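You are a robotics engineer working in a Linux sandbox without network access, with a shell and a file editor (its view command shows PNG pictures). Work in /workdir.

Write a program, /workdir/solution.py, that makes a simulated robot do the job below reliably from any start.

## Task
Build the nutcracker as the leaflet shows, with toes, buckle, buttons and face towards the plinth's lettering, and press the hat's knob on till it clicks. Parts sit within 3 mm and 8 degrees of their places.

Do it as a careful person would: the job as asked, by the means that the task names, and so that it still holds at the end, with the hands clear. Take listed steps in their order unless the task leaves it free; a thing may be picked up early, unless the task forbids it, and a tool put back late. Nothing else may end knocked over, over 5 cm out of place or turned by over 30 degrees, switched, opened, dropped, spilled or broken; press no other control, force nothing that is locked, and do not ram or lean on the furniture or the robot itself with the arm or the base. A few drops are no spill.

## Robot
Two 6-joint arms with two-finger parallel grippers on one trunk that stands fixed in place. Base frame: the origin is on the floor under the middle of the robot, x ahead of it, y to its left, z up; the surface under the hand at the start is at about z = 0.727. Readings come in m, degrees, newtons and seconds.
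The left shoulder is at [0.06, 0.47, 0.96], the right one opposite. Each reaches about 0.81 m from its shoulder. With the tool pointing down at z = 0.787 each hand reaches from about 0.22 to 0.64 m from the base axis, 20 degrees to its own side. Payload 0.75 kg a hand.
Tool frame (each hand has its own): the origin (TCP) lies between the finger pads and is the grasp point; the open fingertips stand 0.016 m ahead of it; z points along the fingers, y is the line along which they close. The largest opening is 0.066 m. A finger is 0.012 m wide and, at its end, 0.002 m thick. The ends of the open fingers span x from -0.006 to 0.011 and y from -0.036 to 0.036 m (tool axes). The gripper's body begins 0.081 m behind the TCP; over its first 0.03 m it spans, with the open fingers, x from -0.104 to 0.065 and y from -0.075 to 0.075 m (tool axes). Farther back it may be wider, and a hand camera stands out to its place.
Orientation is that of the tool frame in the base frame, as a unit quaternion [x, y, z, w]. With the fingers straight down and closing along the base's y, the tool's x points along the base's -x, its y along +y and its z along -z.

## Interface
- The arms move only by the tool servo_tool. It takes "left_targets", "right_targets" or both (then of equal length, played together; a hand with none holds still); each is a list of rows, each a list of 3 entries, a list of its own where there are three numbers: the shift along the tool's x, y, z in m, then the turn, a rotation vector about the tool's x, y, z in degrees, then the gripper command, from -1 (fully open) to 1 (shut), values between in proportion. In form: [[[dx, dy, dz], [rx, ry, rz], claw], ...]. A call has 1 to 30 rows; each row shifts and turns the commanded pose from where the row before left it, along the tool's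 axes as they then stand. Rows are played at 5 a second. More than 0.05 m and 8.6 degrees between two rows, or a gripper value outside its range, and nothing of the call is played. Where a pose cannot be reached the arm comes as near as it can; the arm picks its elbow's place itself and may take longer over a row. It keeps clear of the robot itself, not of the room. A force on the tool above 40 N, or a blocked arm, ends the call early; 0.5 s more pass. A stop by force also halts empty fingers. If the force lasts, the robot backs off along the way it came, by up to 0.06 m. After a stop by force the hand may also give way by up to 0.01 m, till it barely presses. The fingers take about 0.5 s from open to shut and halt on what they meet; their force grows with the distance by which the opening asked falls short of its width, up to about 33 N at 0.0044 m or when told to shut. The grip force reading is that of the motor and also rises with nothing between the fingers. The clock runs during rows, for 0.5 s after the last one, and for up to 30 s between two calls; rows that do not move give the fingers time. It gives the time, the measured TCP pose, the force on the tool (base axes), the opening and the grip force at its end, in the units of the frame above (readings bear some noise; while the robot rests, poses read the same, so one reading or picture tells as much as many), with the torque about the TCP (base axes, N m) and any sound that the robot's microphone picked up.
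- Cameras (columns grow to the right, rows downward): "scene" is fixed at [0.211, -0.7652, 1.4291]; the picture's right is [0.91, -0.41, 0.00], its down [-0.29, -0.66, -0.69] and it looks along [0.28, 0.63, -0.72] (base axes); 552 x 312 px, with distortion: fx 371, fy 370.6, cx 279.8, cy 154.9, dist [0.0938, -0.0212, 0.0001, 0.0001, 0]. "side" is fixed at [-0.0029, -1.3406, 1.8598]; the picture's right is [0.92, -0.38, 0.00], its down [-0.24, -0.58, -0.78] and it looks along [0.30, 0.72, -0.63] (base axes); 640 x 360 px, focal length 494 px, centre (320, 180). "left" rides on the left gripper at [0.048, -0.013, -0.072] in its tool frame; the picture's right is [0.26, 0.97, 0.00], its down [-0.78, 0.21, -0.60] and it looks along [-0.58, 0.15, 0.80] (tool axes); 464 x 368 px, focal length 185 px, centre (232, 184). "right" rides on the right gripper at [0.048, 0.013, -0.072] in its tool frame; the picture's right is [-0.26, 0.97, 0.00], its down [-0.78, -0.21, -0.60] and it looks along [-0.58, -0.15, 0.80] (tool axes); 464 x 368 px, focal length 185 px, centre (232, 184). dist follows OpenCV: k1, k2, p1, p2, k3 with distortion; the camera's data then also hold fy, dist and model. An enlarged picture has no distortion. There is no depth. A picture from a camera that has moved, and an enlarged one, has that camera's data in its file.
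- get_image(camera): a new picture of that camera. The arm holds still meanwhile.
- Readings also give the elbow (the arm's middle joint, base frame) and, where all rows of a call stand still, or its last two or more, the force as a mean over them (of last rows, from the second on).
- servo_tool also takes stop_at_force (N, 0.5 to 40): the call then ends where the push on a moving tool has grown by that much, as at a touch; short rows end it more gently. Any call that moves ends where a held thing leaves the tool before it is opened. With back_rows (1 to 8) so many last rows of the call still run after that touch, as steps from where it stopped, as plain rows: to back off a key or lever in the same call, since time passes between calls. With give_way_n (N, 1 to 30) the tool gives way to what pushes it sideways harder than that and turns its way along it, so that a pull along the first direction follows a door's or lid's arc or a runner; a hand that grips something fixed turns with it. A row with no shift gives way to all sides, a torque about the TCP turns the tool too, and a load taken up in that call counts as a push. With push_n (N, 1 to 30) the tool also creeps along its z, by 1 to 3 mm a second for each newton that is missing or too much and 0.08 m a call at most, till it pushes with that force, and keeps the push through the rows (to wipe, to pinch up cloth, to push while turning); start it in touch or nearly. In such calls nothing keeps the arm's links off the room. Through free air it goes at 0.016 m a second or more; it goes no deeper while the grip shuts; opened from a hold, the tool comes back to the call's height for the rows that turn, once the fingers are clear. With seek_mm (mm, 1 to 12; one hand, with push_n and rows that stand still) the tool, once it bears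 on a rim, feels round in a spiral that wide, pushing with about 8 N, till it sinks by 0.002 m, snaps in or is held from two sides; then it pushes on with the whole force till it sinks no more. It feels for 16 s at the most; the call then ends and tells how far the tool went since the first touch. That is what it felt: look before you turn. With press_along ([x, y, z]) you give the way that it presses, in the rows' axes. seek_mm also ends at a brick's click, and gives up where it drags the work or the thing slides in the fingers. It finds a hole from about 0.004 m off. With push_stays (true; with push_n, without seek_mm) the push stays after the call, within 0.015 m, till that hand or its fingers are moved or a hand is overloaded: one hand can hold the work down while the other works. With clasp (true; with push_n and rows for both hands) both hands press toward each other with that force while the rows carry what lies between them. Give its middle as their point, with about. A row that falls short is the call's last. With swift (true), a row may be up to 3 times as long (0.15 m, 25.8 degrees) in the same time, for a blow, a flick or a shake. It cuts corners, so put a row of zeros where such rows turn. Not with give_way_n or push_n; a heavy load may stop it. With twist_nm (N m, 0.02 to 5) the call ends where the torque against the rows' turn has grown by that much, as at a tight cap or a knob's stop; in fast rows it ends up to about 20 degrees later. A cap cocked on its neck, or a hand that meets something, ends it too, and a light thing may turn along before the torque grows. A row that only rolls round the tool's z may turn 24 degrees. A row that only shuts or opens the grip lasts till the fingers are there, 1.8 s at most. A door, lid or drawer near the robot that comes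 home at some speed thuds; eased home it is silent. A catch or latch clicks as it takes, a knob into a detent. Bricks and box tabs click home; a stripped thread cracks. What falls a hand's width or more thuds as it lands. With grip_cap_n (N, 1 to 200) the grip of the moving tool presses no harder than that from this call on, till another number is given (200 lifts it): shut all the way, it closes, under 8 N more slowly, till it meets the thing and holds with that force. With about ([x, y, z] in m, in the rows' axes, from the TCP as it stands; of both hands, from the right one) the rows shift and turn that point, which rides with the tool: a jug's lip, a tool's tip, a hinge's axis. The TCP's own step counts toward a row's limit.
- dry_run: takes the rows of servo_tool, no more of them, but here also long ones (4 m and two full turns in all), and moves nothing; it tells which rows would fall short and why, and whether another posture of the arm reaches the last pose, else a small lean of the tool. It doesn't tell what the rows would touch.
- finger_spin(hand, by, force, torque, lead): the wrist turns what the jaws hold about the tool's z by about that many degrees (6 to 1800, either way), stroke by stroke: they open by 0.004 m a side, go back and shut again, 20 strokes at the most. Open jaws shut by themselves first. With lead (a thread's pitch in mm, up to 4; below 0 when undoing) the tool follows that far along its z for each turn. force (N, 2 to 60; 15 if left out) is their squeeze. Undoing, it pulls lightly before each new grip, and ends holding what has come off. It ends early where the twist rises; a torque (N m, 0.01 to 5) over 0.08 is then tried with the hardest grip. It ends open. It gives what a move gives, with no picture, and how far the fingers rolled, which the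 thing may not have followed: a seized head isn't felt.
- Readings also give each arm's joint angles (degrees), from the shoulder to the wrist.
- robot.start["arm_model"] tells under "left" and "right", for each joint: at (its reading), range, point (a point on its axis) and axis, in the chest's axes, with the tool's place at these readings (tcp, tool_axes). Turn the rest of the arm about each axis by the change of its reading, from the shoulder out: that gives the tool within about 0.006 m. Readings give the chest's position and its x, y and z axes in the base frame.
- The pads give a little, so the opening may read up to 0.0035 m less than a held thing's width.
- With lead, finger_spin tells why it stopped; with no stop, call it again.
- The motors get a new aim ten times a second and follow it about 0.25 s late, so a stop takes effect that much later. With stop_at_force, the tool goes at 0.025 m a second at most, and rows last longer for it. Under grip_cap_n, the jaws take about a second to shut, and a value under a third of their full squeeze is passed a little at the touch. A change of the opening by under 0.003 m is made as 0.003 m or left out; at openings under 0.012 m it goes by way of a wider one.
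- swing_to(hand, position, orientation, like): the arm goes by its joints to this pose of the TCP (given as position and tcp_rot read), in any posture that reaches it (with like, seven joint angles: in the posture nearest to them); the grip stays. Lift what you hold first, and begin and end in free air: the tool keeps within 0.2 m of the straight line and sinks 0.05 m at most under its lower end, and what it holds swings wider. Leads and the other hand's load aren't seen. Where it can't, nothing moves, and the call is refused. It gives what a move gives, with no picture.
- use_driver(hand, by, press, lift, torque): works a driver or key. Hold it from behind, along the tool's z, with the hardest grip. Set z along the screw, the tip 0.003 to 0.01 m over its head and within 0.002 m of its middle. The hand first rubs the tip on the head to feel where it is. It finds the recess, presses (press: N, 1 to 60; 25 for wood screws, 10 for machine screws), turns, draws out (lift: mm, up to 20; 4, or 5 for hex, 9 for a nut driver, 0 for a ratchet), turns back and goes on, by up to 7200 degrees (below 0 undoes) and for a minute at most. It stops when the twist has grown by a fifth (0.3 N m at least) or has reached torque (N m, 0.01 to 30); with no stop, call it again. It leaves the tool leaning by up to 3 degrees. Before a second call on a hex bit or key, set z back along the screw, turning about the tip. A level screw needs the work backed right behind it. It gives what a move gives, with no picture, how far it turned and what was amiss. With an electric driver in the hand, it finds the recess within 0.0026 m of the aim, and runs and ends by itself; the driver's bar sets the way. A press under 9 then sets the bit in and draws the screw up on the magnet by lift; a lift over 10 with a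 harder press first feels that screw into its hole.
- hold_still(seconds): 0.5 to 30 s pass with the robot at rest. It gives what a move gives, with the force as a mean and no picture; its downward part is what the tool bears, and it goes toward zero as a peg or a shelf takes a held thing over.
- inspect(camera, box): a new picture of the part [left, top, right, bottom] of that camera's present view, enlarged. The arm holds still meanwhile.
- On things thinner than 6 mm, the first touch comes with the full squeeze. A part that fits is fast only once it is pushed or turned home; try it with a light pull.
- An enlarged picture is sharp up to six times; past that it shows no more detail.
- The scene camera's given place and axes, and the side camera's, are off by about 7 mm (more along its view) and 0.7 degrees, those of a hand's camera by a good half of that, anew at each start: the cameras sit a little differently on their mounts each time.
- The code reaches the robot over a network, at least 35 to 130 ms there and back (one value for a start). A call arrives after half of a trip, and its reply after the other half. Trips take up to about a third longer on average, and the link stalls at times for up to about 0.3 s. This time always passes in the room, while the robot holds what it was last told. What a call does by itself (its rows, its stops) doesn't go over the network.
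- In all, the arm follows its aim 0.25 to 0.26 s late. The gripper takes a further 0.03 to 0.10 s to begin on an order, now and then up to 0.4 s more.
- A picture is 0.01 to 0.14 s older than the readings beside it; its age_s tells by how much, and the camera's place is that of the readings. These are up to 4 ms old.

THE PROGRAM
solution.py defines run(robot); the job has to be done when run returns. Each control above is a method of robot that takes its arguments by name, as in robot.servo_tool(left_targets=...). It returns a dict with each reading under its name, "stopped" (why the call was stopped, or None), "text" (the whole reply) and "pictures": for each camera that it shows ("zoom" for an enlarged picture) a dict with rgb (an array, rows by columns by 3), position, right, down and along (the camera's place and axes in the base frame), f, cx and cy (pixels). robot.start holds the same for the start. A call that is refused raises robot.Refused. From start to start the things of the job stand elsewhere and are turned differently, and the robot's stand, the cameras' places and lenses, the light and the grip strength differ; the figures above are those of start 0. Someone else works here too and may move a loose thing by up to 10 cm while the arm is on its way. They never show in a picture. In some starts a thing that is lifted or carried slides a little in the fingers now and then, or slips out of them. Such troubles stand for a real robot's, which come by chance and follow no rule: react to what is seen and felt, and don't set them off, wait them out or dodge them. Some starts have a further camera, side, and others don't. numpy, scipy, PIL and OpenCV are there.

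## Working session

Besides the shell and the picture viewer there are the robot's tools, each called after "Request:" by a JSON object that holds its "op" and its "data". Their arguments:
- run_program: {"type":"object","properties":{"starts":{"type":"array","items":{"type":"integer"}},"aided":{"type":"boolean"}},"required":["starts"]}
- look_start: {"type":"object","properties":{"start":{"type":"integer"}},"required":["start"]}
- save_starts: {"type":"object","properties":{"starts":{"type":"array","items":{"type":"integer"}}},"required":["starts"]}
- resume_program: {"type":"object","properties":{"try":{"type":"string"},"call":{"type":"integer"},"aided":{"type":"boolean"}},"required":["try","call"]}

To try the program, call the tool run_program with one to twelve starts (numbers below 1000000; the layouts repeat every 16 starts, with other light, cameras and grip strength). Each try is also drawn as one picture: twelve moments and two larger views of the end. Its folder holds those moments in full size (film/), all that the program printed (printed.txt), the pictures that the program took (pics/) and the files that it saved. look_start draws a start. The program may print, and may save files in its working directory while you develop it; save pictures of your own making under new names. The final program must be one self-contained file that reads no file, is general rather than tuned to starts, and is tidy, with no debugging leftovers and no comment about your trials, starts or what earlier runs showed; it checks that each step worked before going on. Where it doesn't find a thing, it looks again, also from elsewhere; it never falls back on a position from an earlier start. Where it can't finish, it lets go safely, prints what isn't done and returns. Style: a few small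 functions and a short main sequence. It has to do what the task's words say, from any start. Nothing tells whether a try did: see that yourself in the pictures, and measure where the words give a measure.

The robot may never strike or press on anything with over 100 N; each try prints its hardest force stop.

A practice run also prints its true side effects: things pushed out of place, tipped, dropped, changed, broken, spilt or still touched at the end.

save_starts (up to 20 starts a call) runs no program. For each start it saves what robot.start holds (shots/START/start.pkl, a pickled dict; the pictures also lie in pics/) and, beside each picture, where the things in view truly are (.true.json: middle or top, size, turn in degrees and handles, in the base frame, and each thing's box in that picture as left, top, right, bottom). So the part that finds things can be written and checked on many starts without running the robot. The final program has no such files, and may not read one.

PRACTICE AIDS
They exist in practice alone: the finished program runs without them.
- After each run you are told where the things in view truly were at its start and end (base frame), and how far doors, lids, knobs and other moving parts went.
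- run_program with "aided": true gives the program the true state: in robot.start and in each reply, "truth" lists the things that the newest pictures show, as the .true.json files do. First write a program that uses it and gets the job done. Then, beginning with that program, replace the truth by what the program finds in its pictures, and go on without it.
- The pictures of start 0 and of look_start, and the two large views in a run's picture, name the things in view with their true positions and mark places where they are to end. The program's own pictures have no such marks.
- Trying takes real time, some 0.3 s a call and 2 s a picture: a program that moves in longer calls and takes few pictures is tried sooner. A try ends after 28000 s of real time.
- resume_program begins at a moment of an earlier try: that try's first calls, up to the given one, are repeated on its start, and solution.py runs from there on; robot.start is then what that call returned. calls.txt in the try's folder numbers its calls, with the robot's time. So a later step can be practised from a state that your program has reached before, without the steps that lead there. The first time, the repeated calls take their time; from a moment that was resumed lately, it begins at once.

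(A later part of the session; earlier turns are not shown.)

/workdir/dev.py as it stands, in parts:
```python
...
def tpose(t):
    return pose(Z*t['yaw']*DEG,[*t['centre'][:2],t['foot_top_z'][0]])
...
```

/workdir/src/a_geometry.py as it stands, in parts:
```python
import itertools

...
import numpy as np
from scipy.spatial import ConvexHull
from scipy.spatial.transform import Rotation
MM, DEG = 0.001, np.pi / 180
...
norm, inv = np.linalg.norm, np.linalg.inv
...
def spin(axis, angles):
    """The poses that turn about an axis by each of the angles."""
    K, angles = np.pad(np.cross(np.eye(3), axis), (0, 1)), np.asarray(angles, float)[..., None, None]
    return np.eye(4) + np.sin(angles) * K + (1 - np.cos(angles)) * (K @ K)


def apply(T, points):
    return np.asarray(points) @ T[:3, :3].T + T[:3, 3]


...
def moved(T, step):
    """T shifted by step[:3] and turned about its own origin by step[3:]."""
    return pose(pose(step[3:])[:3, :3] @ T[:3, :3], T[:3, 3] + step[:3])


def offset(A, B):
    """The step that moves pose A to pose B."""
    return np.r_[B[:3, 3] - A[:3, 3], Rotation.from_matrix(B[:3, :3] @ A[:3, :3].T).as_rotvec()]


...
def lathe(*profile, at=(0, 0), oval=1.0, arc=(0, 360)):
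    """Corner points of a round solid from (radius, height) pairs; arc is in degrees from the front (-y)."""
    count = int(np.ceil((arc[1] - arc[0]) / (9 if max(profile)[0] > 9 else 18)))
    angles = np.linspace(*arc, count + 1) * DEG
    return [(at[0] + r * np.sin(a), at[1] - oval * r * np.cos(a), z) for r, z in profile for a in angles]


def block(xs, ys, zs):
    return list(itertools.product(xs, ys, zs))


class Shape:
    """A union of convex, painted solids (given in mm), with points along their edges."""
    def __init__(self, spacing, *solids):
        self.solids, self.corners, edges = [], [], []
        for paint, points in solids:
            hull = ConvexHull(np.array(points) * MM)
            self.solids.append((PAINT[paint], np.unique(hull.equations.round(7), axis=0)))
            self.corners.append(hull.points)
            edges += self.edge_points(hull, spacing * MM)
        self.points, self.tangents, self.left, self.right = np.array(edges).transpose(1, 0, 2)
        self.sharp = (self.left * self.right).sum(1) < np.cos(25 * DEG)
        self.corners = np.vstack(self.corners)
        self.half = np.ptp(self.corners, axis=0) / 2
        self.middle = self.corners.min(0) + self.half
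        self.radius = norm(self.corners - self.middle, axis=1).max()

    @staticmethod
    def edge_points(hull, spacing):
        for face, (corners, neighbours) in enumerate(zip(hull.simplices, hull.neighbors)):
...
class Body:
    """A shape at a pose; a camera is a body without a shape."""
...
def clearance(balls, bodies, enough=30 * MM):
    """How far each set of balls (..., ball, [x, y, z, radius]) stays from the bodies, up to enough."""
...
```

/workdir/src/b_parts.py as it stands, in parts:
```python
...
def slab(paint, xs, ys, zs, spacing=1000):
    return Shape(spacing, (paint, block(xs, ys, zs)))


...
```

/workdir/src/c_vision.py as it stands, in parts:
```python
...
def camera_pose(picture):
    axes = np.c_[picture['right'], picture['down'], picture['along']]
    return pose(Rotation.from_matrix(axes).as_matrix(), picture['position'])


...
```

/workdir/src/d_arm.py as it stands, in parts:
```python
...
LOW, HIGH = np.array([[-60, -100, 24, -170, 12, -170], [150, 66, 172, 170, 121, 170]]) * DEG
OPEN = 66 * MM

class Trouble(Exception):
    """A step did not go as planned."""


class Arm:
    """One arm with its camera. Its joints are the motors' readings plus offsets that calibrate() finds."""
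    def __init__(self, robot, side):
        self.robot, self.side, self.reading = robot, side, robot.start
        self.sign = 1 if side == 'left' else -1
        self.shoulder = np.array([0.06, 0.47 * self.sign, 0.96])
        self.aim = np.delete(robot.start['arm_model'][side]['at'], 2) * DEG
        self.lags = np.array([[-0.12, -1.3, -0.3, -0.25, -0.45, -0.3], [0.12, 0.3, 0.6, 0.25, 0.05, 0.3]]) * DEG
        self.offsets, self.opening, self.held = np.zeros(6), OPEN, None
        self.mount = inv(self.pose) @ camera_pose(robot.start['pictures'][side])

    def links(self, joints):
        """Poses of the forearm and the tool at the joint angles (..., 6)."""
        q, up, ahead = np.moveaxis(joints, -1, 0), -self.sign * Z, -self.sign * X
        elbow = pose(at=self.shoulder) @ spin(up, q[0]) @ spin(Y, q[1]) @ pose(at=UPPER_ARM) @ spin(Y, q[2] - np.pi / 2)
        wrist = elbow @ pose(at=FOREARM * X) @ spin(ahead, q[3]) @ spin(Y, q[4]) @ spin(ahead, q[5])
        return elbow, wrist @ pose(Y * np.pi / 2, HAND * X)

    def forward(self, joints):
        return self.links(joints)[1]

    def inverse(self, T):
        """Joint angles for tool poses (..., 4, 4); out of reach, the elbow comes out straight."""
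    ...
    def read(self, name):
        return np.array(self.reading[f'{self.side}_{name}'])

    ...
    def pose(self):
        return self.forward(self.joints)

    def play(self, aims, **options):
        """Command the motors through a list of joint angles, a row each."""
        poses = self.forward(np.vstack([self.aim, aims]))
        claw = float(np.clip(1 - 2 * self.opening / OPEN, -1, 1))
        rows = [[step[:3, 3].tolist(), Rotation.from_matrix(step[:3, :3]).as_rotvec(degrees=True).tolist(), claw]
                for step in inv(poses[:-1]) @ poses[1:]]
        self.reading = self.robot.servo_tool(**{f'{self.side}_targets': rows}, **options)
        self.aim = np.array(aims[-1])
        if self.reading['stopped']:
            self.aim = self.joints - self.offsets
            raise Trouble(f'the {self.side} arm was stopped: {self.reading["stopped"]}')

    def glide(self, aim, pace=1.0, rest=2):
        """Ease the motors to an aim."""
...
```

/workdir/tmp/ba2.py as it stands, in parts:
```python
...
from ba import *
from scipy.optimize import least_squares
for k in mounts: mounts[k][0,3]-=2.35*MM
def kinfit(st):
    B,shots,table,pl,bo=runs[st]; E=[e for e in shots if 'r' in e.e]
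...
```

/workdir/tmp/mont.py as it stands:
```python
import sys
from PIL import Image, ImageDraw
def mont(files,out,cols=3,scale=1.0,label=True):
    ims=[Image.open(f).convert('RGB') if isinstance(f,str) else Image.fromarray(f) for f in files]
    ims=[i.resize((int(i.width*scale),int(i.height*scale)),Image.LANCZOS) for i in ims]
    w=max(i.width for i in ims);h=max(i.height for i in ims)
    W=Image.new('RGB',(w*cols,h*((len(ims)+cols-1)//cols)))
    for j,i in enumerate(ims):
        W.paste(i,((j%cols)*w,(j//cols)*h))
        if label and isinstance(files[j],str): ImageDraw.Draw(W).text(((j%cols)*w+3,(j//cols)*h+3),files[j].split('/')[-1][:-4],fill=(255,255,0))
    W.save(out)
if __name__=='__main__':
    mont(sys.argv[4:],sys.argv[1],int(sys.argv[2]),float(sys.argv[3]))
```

```bash
cd /workdir && python3 - <<'E'
s=open('src/d_arm.py').read()
s=s.replace('''class Trouble(Exception):''','''def rod(first, last):
    """Balls ([x, y, z, radius], given in mm) from first to last, close enough to form a rod."""
    first, span, shares = np.array(first), np.subtract(last, first), [0]
    while shares[-1] < 1:
        shares.append(shares[-1] + max(3, first[3] + span[3] * shares[-1]) / norm(span[:3]))
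    return (first + np.outer(np.minimum(shares, 1), span)) * MM


def finger(side):
    wedge = block((-1.35, 8.65), (0, 1.5), (16,)) + block((-21.15, 19.15), (5.6, 26), (-38,))
    window = [(x, (16 - z) * 0.1037 + y, z) for x, z in ((2.35, -1.6), (-10.75, -37.5), (9.25, -37.5)) for y in (-0.02, 1)]
    return Shape(1.5, *[('black', np.array(points) * [1, side, 1]) for points in (wedge, window)])


def knuckle(side):
    points = [(x + 17.6, z, y - 51.5) for x, y, z in lathe((12, 5), (12, 27))[::3]]
    points += block((-20.4, 20.6), (4, 25), (-37,)) + block((-29.4,), (5, 27), (-55, -75))
    return Shape(1000, ('black', np.array(points) * [1, side, 1]))


JAWS = [(side, piece(side)) for piece in (finger, knuckle) for side in SIDES]
PALM = Shape(1000, *[('black', block(*size)) for size in (((-32, 36), (-75, 75), (-103, -77)),
                                                          ((-112, -60), (-24, 24), (-135, -90)),
                                                          ((-70, 25), (-35, 35), (-220, -100)))])
SLEEVE = slab('black', (0, 300), (-35, 35), (-35, 35))
FINGER_BALLS = np.vstack([rod((3.7 + 4.2 * k, 0.9, 15.2, 0.9), (10.5 * k - 1, 15.8, -38, 10.4)) for k in (-1, 0, 1)]
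                         + [rod((-18, 16, z, 12), (18, 16, z, 12)) for z in (-52, -70)])
PALM_BALLS = np.vstack([rod((x, -60, -89, 21), (x, 60, -89, 21)) for x in (-16, 20)]
                       + [rod((53, -13, -85, 20), (53, 13, -85, 20)), rod((-30, 0, -110, 33), (-88, 0, -112, 33)),
                          rod((-20, 0, -140, 55), (-20, 0, -195, 55))])
SLEEVE_BALLS = rod((0, 0, 0, 45), (270, 0, 0, 45))


def carried(T, balls):
    """The balls (..., ball, 4) of a frame at the poses T (..., 4, 4)."""
    centres = balls[..., :3] @ np.swapaxes(T[..., :3, :3], -1, -2) + T[..., None, :3, 3]
    return np.concatenate([centres, np.broadcast_to(balls[..., 3:], centres[..., :1].shape)], -1)


def finger_balls(opening):
    balls = FINGER_BALLS + np.asarray(opening)[..., None, None] * [0, 0.5, 0, 0]
    return np.concatenate([balls, balls * [1, -1, 1, 1]], -2)


class Trouble(Exception):''')
s=s.replace('''        self.offsets, self.opening, self.held = np.zeros(6), OPEN, None
        self.mount = inv(self.pose) @ camera_pose(robot.start['pictures'][side])
''','''        self.offsets, self.way, self.opening = np.zeros(6), np.ones(6, int), OPEN
        self.mount = self.given_mount = inv(self.pose) @ camera_pose(robot.start['pictures'][side])
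        self.held = self.in_hand = None
''')
s=s.replace('''    def play(self''','''    def balls(self, joints, opening):
        """Balls that enclose the forearm, the hand and its load at the joint angles (..., 6)."""
        forearm, tool = self.links(joints)
        balls = [carried(tool, finger_balls(opening)), carried(tool, PALM_BALLS), carried(forearm, SLEEVE_BALLS)]
        if self.held:
            balls.append(carried(tool @ self.in_hand, self.held.shape.balls))
        return np.concatenate(balls, -2)

    def bodies(self):
        """The fingers, the hand and the forearm as they stand."""
        (forearm, tool), width = self.links(self.joints), self.read('grip_width')
        jaws = [Body(shape, tool @ pose(at=side * Y * width / 2)) for side, shape in JAWS]
        return jaws + [Body(PALM, tool), Body(SLEEVE, forearm)]

    def play(self''')
s=s.replace('''        self.aim = np.array(aims[-1])
''','''        self.aim = np.array(aims[-1])
        if self.held:
            self.held.pose = self.pose @ self.in_hand
''')
s+='''
    def move(self, joints, pace=1.0, rest=1, learning=0.6):
        """Go to joint angles, aiming past them by the lag that each joint has shown in that direction."""
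        self.way = np.where(np.abs(joints - self.joints) > 0.03 * DEG, joints > self.joints, self.way)
        each = self.way, np.arange(6)
        self.glide(joints - self.offsets + self.lags[each], pace, rest)
        self.lags[each] += learning * np.clip(joints - self.joints, -DEG, DEG)

    def slide(self, goal, step=15 * MM):
        """Go straight to a tool pose, correcting the course after every step."""
        start = self.pose
        span = offset(start, goal)
        count = int(max(norm(span[:3]), 0.1 * norm(span[3:])) / step) + 1
        for k in range(1, count + 1):
            self.move(self.inverse(moved(start, span * k / count)), pace=0.3)

    def settle(self, goal, tolerance, tries=8):
        """Correct the tool's position till it is within tolerance of the goal, or twice that in height."""
        for _ in range(tries):
            if norm(offset(self.pose, goal)[:3] * [1, 1, 0.5]) < tolerance:
                return
            self.move(self.inverse(goal), pace=0.3)

    def grip(self, opening):
        self.opening = min(opening, OPEN)
        self.play([self.aim] * 3)
'''
open('src/d_arm.py','w').write(s)
s=open('src/a_geometry.py').read()
s=s.replace("np.array(edges).transpose(1, 0, 2)","np.reshape(edges, (-1, 4, 3)).transpose(1, 0, 2)")
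s=s.replace('''        self.radius = norm(self.corners - self.middle, axis=1).max()
''','''        self.radius = norm(self.corners - self.middle, axis=1).max()
        spaced = np.unique(self.points // (12 * MM), axis=0, return_index=True)[1]
        self.balls = np.c_[self.points[spaced], np.full(len(spaced), 2 * MM)]
''')
s=s.replace("from scipy.spatial import ConvexHull","from scipy.optimize import least_squares\nfrom scipy.sparse.csgraph import dijkstra\nfrom scipy.spatial import ConvexHull").replace("import itertools","import functools\nimport itertools")
open('src/a_geometry.py','w').write(s)
E
cat > src/e_planning.py <<'E'


# ---------------------------------------------------------------- planning

PARK = np.array([0, -35, 100, 0, 95, 0]) * DEG
RAISES = np.array([[0, s, e, 0, 0, 0] for s, e in ((0, 0), (-7, 0), (-20, 0), (-15, 22), (-35, 20), (-55, 45))]) * DEG
TURNS = spin(Z, np.arange(0, 360, 15) * DEG)
BACK, LIFT, GAP = 50 * MM, 40 * MM, 10 * MM
RANDOM = np.random.default_rng(0)


def slack(joints):
    """How far the joints are from their nearest limit."""
    return np.minimum(joints - LOW, HIGH - joints).min(-1)


def route(arm, goal, obstacles):
    """Joint angles to pass through on a short way to the goal that keeps well clear of the obstacles."""
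    start = arm.joints
    least = min(0, *clearance(arm.balls(np.array([start, goal]), arm.opening), obstacles)) - MM
    raised = [*(start + RAISES[1:]), *(goal + RAISES[1:]), PARK]
    strays = [end + RANDOM.normal(0, 15 * DEG, 6) for end in (start, goal) for _ in range(7)]
    for stops, margin in (([], 25 * MM), (raised, least), (raised + strays, least)):
        nodes = np.array([start, goal] + [np.clip(stop, LOW, HIGH) for stop in stops])
        pairs = np.triu_indices(len(nodes), 1)
        balls = arm.balls(np.linspace(nodes[pairs[0]], nodes[pairs[1]], 30), arm.opening)
        steps = norm(np.gradient(balls[..., ::9, :3], axis=0), axis=-1).max(-1)
        gaps = clearance(balls, obstacles, 45 * MM)
        costs, narrowest = np.zeros((2, len(nodes), len(nodes)))
        costs[pairs] = 0.1 + (steps * (1 + 300 * np.exp((steps / 2 - gaps) / (5 * MM)))).sum(0)
        narrowest[pairs] = narrowest[pairs[::-1]] = gaps.min(0)
        following, path = dijkstra(costs, False, 1, True)[1], [0]
        while path[-1] != 1:
            path.append(following[path[-1]])
        if narrowest[path[:-1], path[1:]].min() > margin:
            return nodes[path[1:]]
    raise Trouble(f'no free way for the {arm.side} arm')


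def viewpoints(arm, point, distances, obstacles):
    """Postures from which the arm's camera faces a point, with the camera's position in each."""
    tools = np.tile(np.eye(4), (6000, 1, 1))
    tools[:, :3, :3] = Rotation.random(len(tools), RANDOM).as_matrix()
    in_tool = arm.mount[:3, 3] + RANDOM.uniform(*distances, (len(tools), 1)) * [-0.25, 0, 0.97]
    tools[:, :3, 3] = point - (tools[:, :3, :3] @ in_tool[..., None])[..., 0]
    joints = arm.inverse(tools)
    joints = joints[(slack(joints) > 0) & (np.abs(joints[:, 3]) < 110 * DEG)]
    joints = joints[clearance(arm.balls(joints, arm.opening), obstacles, 40 * MM) > 35 * MM]
    return joints, (arm.forward(joints) @ arm.mount)[:, :3, 3]


@functools.cache
def grasps(kind):
    """Tool poses in a part's frame (by turn about its axis and by style), their jaw widths and their costs."""
    height, wide, narrow = np.array(WAISTS[kind]) * MM
    styles = list(itertools.product(np.arange(0, 151, 10) * DEG, (0, np.pi), (8, 3.5)))
    poses = pose(at=height * Z) @ TURNS[:, None] @ np.array(
        [spin(Y, np.pi - lean) @ spin(Z, roll) @ pose(at=(-3.7 * MM, 0, (depth - 16) * MM)) for lean, roll, depth in styles])
    across, along = np.abs(poses[..., 0, 1]), np.abs(poses[..., 1, 1])
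    widths = 2 * np.hypot(wide * across, narrow * along)
    costs = np.array([0.5 * lean ** 2 + (depth < 5) for lean, _, depth in styles]) + (wide > narrow) * (4 * along + 3) * across
    part = [Body(SHAPES[kind], pose())]
    closed = clearance(carried(poses, finger_balls(widths)), part) > -1.5 * MM
    entering = clearance(carried(np.array([poses @ pose(at=-Z * BACK * k) for k in (0.15, 0.3, 0.5, 0.75)]),
                                 finger_balls(widths + GAP)), part).min(0) > MM
    return poses, widths, np.where(closed & entering, costs, np.inf)


def grasp_costs(arm, kind, T, lift, obstacles):
    """What it costs the arm to take or leave a part at the pose T with each of its grasps."""
    poses, widths, own = grasps(kind)
    joints = arm.inverse(np.array([T @ poses @ pose(at=-Z * BACK * k) for k in (0, 0.15, 0.35, 0.6, 1)]
                                  + [pose(at=Z * lift * k) @ T @ poses for k in (0.15, 0.35, 0.6, 1)]))
    usable = np.isfinite(own) & (slack(joints).min(0) > 0) & (np.ptp(joints, axis=0).max(-1) < 70 * DEG)
    opening = np.minimum(widths + GAP, OPEN)
    usable[usable] = clearance(arm.balls(joints[0, usable], opening[usable]), obstacles, 2 * MM) > MM
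    gaps = clearance(arm.balls(joints[:, usable], opening[usable]), obstacles, 12 * MM).min(0)
    costs = np.full(own.shape, np.inf)
    costs[usable] = np.where(gaps > MM, (5 * MM / gaps) ** 2, np.inf) + 2 * np.exp(-slack(joints[:, usable]).min(0) / (8 * DEG))
    return costs + own / 2


def stations(arms, kind, T, any_turn, lift, obstacles):
    """The pose T, or all its turns about the part's axis, each with its costs by arm and grasp."""
    costs = np.array([grasp_costs(arm, kind, T, lift, obstacles) for arm in arms])
    return [(T @ turn, np.roll(costs, -k, 1)) for k, turn in enumerate(TURNS if any_turn else TURNS[:1])]


def cheapest_carry(start, goals, rests):
    """Of the ways from the costs start to a goal, by way of up to two rests: the cost and the first carry."""
    places = goals + rests
    costs = np.array([costs.ravel() for _, costs in places], np.float32)
    onward = np.r_[np.zeros(len(goals)), np.full(len(rests), np.inf)].astype(np.float32)
    for _ in range(2):
        onward[len(goals):] = 2 + (costs[len(goals):] + (costs + onward[:, None]).min(0)).min(1)
    total = costs + onward[:, None] + start.ravel().astype(np.float32)
    place, choice = np.unravel_index(total.argmin(), total.shape)
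    return total[place, choice], np.unravel_index(choice, start.shape), places[place][0], place < len(goals)
E
cat > simworld.py <<'E'
from dev import *
class Fake:
    def __init__(s,st): s.start=pickle.load(open(f'/workdir/shots/{st}/start.pkl','rb'))
def from_truth(things,rng=np.random.default_rng(0)):
    B=[]
    for t in things:
        n=t['name'].split()[-1]
        if n in SHAPES:
            S=SHAPES[n]; T=tpose(t)@pose(at=-S.middle*[1,1,0])
            if t['tilt']>60:
                T=pose(Z*rng.uniform(0,6.28),t['centre'])@spin(Y,np.pi/2)@spin(Z,np.pi*rng.integers(2))@pose(at=-S.middle)
            elif t['tilt']: T=pose(Z*t['yaw']*DEG,t['centre'])@pose(at=-S.middle); T=moved(T,np.r_[0,0,0.004,0,0.4,0])
            B.append(Body(S,T,n))
        elif n=='plinth': pl=Body(PLINTH,tpose(t),n)
        elif n=='board': bo=Body(BOARD,tpose(t)@pose(at=Z*.012),n)
    return B,pl,bo
E
cat > tmp/p1.py <<'E'
from simworld import *
TR=pickle.load(open('truth.pkl','rb'))
for k in SHAPES: t=time.time(); g=grasps(k); print(k,np.isfinite(g[2]).sum(),len(SHAPES[k].balls),round(time.time()-t,1),end='; ')
print()
for st in map(int,sys.argv[1:]):
    R=Fake(st); arms=[Arm(R,s) for s in('left','right')]; loose,pl,bo=from_truth(TR[st]); t0=time.time()
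    fixed=[pl,bo,Body(slab('table',(0,1200),(-1200,1200),(-50,-12)),pose(at=Z*bo.pose[2,3])),Body(slab('black',(-200,181),(-700,700),(700,838)),pose())]
    built={'plinth':pl}; out=[]
    for kind,base,seat,entry in STEPS:
        goal=built[base].pose@pose(at=np.array(seat)*MM); c=[b for b in loose if b.name==kind]
        if not c: part=Body(SHAPES[kind],goal,kind); fixed.append(part); built[kind]=part; continue
        part=c[0]; loose.remove(part); obs=fixed+loose; free=kind not in KEYED
        goals=stations(arms,kind,goal,free,(entry+20)*MM,obs); s=kind+':'
        if not np.isfinite(goals[0][1]).any(): s+='NOGOAL'
        for hop in range(4):
            start=stations(arms,kind,part.pose,False,LIFT,obs)[0][1]
            if not np.isfinite(start).any(): s+='NOPICK'; break
            r=cheapest_carry(start,goals,[])
            if r[0]>5:
                P=apply(bo.pose,np.array(block(np.arange(-290,291,20),np.arange(-110,111,20),(0,)))*MM); P=P[clearance(np.c_[P+Z*.01,np.zeros(len(P))][:,None],[b for b in obs[3:]]+[pl],.1)>.055]
                S=[P[np.abs(P[:,1]).argmin()]]
                for i in range(7): S.append(P[norm(P[:,None]-S,axis=2).min(1).argmax()])
                rests=sum((stations(arms,kind,pose(at=p),True,LIFT,obs) for p in S),[])
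                r=cheapest_carry(start,goals,rests)
            if not np.isfinite(r[0]): s+='NOPLAN'; break
            s+=f'{"LR"[r[1][0]]}{r[1][2]//4*10}{"f"*(r[1][2]//2%2)}{"s"*(r[1][2]%2)}({r[0]:.1f})'; part.pose=r[2]
            if r[3]: break
        part.pose=goal; fixed.append(part); built[kind]=part; out.append(s)
    print(st,' '.join(out),round(time.time()-t0))
E
./py tmp/p1.py $(seq 0 15)
```

```text
boot 1384 35 0.3; leg 1536 20 0.1; skirt 1536 52 0.1; chest 636 116 0.2; arm 1536 28 0.1; head 337 68 0.2; hat 1536 56 0.2; knob 1536 12 0.1; drum 1536 36 0.1; 
0 boot:L40(1.5) boot:L40f(2.8) leg:L30(0.9) leg:R40f(1.4) skirt:L40(2.9) chest:R10(0.6) arm:R30f(2.8) arm:R20(2.8) head:R30s(1.6) hat:R20(0.5) knob:R70fs(7.7) drum:L50f(1.7) 2
1 boot:L0(0.6) boot:L10(0.7) leg:L10(0.4) leg:L10f(0.4) skirt:L0f(0.7) chest:R50(8.0)L30f(2.8) arm:R10(5.8)L40(3.4) arm:R0(5.7)L40(3.3) head:L30(0.9) hat:L10(0.4) knob:NOPICK drum:L40f(1.0) 4
2 boot:L20f(0.5) boot:L60fs(5.3) leg:L20(0.5) leg:L20(0.5) skirt:L40fs(2.4) chest:R40(6.6)L20(0.5) arm:L50(4.4) arm:R20(5.5)L40(2.9) head:L40(2.5) hat:L30(0.6) knob:R80s(6.8) drum:L20(5.6)R60(3.0) 5
3 boot:L70s(17.0)L10f(3.3)R20f(0.8) boot:L10f(3.2)R20(0.8) leg:R20(0.8) leg:L40f(2.6) skirt:L40(4.6) chest:R0f(2.0) arm:R20(2.8) arm:R10(2.7) head:R30(0.7) hat:R20(0.5) knob:R70fs(8.0) drum:L30f(1.0) 5
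4 boot:L10f(0.5) boot:L20f(0.8) leg:L20(0.5) leg:R30(1.2) skirt:L10f(0.9) chest:R20f(3.7)R20(0.7) arm:R30f(2.8) arm:R40f(3.1) head:R30s(1.6) hat:L30(1.3) knob:R20fs(4.4) drum:L40(4.8)R40f(1.1) 3
5 boot:L40f(1.8) boot:R50s(3.1) leg:L30f(1.1) leg:L70s(10.6)L40(4.0)R20(0.5) skirt:NOPICK chest:R20(0.8) arm:R40(3.2) arm:R20(2.7) head:R90s(3.4) hat:R30(0.6) knob:R80s(9.2) drum:NOPLAN 3
6 boot:R20f(0.8) boot:NOPLAN leg:L30(0.6) leg:L30(0.9) skirt:L30(1.4) chest:R20f(0.6) arm:R40f(2.9) arm:R20f(2.7) head:R20s(1.6) hat:R30(0.5) knob:R70s(6.8) drum:L40f(1.5) 3
7 boot:L20f(0.5) boot:L30(3.6)L0f(0.8) leg:L10f(0.5) leg:L20(0.8) skirt:L0(1.2) chest:R30f(1.0) arm:R30f(2.9) arm:R50f(3.2) head:L10(1.0) hat:R40(0.7) knob:R80s(6.6) drum:L40(5.2)R40f(1.6) 3
8 boot:L20f(0.5) boot:L0f(0.4) leg:L10f(0.4) leg:L60s(2.7) skirt:L10f(0.7) chest:R60s(4.5) arm:R60f(4.2) arm:R30(5.4)L10(2.7) head:L30(0.7) hat:L10(0.4) knob:NOPICK drum:L50f(1.2) 3
9 boot:L40f(2.6) boot:L10(1.0) leg:L20(0.5) leg:L20(0.6) skirt:L10(0.9) chest:R20f(3.7)R40(0.9) arm:R50f(3.1) arm:R30f(2.9) head:R30s(1.7) hat:R30(0.6) knob:R70fs(8.0) drum:L50f(1.2) 2
10 boot:R20f(1.3) boot:L40f(1.9) leg:L40(1.0) leg:L40(2.0) skirt:L40(1.7) chest:R10(5.1)L40(1.0) arm:R20(5.5)L40(3.0) arm:R20(6.5)L50f(4.0) head:R30s(2.2) hat:R40(0.7) knob:R70s(7.2) drum:L20(3.7)R30f(1.2) 5
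11 boot:L30f(3.6)L20f(0.5) boot:L10(1.5) leg:L20(0.5) leg:L20(0.7) skirt:L10(1.8) chest:R40(6.0)R40f(1.9) arm:R60f(4.8) arm:R60f(3.5) head:R30s(3.5) hat:R40(0.7) knob:NOPLAN drum:L50f(1.6) 3
12 boot:L30f(0.8) boot:L30f(2.2) leg:L30f(0.7) leg:L40(1.4) skirt:L30f(1.6) chest:R30f(0.8) arm:R50f(3.2) arm:R30f(2.8) head:R30f(4.7)R30fs(1.7) hat:R40(0.7) knob:R80s(6.7) drum:L40f(1.4) 2
13 boot:L30(1.4) boot:L10f(0.8) leg:L20(0.7) leg:L80s(3.2) skirt:NOPICK chest:R40(2.0) arm:R50f(3.3) arm:R40f(2.9) head:R40(1.5) hat:R40(0.7) knob:R70s(6.7) drum:L40f(1.1) 2
14 boot:L0(0.6) boot:L0(0.5) leg:L10f(0.4) leg:NOPICK skirt:L0(0.7) chest:R50(1.2) arm:R40f(3.0) arm:R60fs(4.6) head:NOPLAN hat:L20(0.6) knob:R70s(6.7) drum:L50(1.5) 3
15 boot:L60fs(21.4) boot:L10f(0.5) leg:L10(0.5) leg:L70fs(5.4) skirt:L60(10.3)L0f(0.8) chest:R20(7.0)R50(3.6) arm:R70(4.9) arm:R10(6.8)L40f(4.4) head:R50(2.4) hat:L20(0.6) knob:NOPICK drum:L30f(1.1) 5
```

```bash
cd /workdir && cat > tmp/p2.py <<'E'
from simworld import *
TR=pickle.load(open('truth.pkl','rb'))
for st,kind in ((5,'skirt'),(13,'skirt'),(14,'leg')):
    R=Fake(st); arms=[Arm(R,s) for s in('left','right')]; loose,pl,bo=from_truth(TR[st])
    for p in [b for b in loose if b.name==kind]:
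        print(st,p.pose[:3,3]*1000,bo.pose[2,3],[np.isfinite(stations(arms,kind,p.pose,False,LIFT,o)[0][1]).sum((1,2)) for o in ([],[bo],[bo,pl],[Body(slab('black',(-200,181),(-700,700),(700,838)),pose())],[b for b in loose if b is not p])],[t for t in TR[st] if kind in t['name']])
E
./py tmp/p2.py
```

```text
5 [691.87  92.66 740.  ] 0.74 [array([0, 0]), array([0, 0]), array([0, 0]), array([0, 0]), array([0, 0])] [{'name': 'belted coat skirt', 'centre': [0.692, 0.092, 0.757], 'size': [0.058, 0.042, 0.035], 'yaw': 11.0, 'tilt': 0, 'foot_top_z': [0.74, 0.775]}]
13 [641.94  -4.33 741.  ] 0.741 [array([0, 0]), array([0, 0]), array([0, 0]), array([0, 0]), array([0, 0])] [{'name': 'belted coat skirt', 'centre': [0.642, -0.005, 0.759], 'size': [0.058, 0.042, 0.035], 'yaw': 5.0, 'tilt': 0, 'foot_top_z': [0.741, 0.776]}]
14 [391. 251. 735.] 0.734 [array([680,   0]), array([542,   0]), array([491,   0]), array([608,   0]), array([527,   0])] [{'name': 'white leg', 'centre': [0.391, 0.251, 0.755], 'size': [0.023, 0.022, 0.04], 'yaw': 38.0, 'tilt': 0, 'foot_top_z': [0.735, 0.775]}, {'name': 'white leg', 'centre': [0.21, 0.297, 0.733], 'size': [0.023, 0.022, 0.04], 'yaw': -93.0, 'tilt': 90, 'foot_top_z': [0.722, 0.744]}]
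14 [191.71 304.97 733.  ] 0.734 [array([508,   0]), array([208,   0]), array([207,   0]), array([179,   0]), array([342,   0])] [{'name': 'white leg', 'centre': [0.391, 0.251, 0.755], 'size': [0.023, 0.022, 0.04], 'yaw': 38.0, 'tilt': 0, 'foot_top_z': [0.735, 0.775]}, {'name': 'white leg', 'centre': [0.21, 0.297, 0.733], 'size': [0.023, 0.022, 0.04], 'yaw': -93.0, 'tilt': 90, 'foot_top_z': [0.722, 0.744]}]
```

```bash
cd /workdir && cat > tmp/p2.py <<'E'
from simworld import *
TR=pickle.load(open('truth.pkl','rb'))
R=Fake(5); arm=Arm(R,'left'); loose,pl,bo=from_truth(TR[5]); T=[b for b in loose if b.name=='skirt'][0].pose
poses,w,own=grasps('skirt')
J=arm.inverse(np.array([T@poses@pose(at=-Z*BACK*k) for k in (0,.5,1)]))
for a,s in np.argwhere(J[0,...,2]>15*DEG):
    if s%4==0 and s<30: print(a,s//4*10,np.degrees(J[0,a,s]).round(),np.degrees(J[2,a,s]).round(),own[a,s])
E
./py tmp/p2.py
```

```text
19 60 [ 21.  82.  23.  62.  42. -79.] [ 18.  66.  52.  75.  40. -98.] 4.446088834483279
19 70 [  20.   82.   30.   85.   41. -101.] [  17.   69.   55.   96.   44. -118.] 4.64409015734464
20 50 [ 26.  74.  35.  38.  29. -49.] [ 25.  59.  58.  52.  24. -66.] 4.710898793655579
20 60 [ 25.  71.  46.  77.  21. -89.] [  23.   59.   67.   98.   22. -112.] 4.878438374538268
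20 70 [  25.   72.   51.  115.   25. -126.] [  22.   61.   71.  127.   32. -141.] 5.076439697399628
21 50 [ 30.  70.  42.  10.  18. -12.] [ 30.  56.  64.  19.  10. -21.] 4.50209211829303
21 60 [  30.   68.   53.  101.    4. -103.] [  29.   56.   73.  157.   10. -159.] 4.669631699175719
21 70 [  30.   69.   57.  166.   17. -168.] [  29.   59.   77.  170.   26. -173.] 4.867633022037079
22 50 [ 34.  71.  40. -31.  23.  38.] [ 35.  57.  62. -47.  17.  56.] 3.612822582302265
22 60 [ 35.  69.  50. -84.  14.  92.] [  36.   57.   71. -114.   16.  124.] 3.7803621631849547
22 70 [  35.   71.   55. -133.   21.  141.] [  36.   60.   75. -144.   29.  154.] 3.9783634860463155
23 50 [ 38.  81.  20. -40.  42.  55.] [ 40.  63.  51. -53.  34.  72.] 2.1572289100409474
23 60 [ 39.  76.  37. -69.  32.  85.] [ 41.  62.  60. -84.  32. 103.] 2.324768490923637
23 70 [ 40.  76.  42. -96.  33. 111.] [  43.   65.   63. -108.   38.  127.] 2.5227698137849974
```

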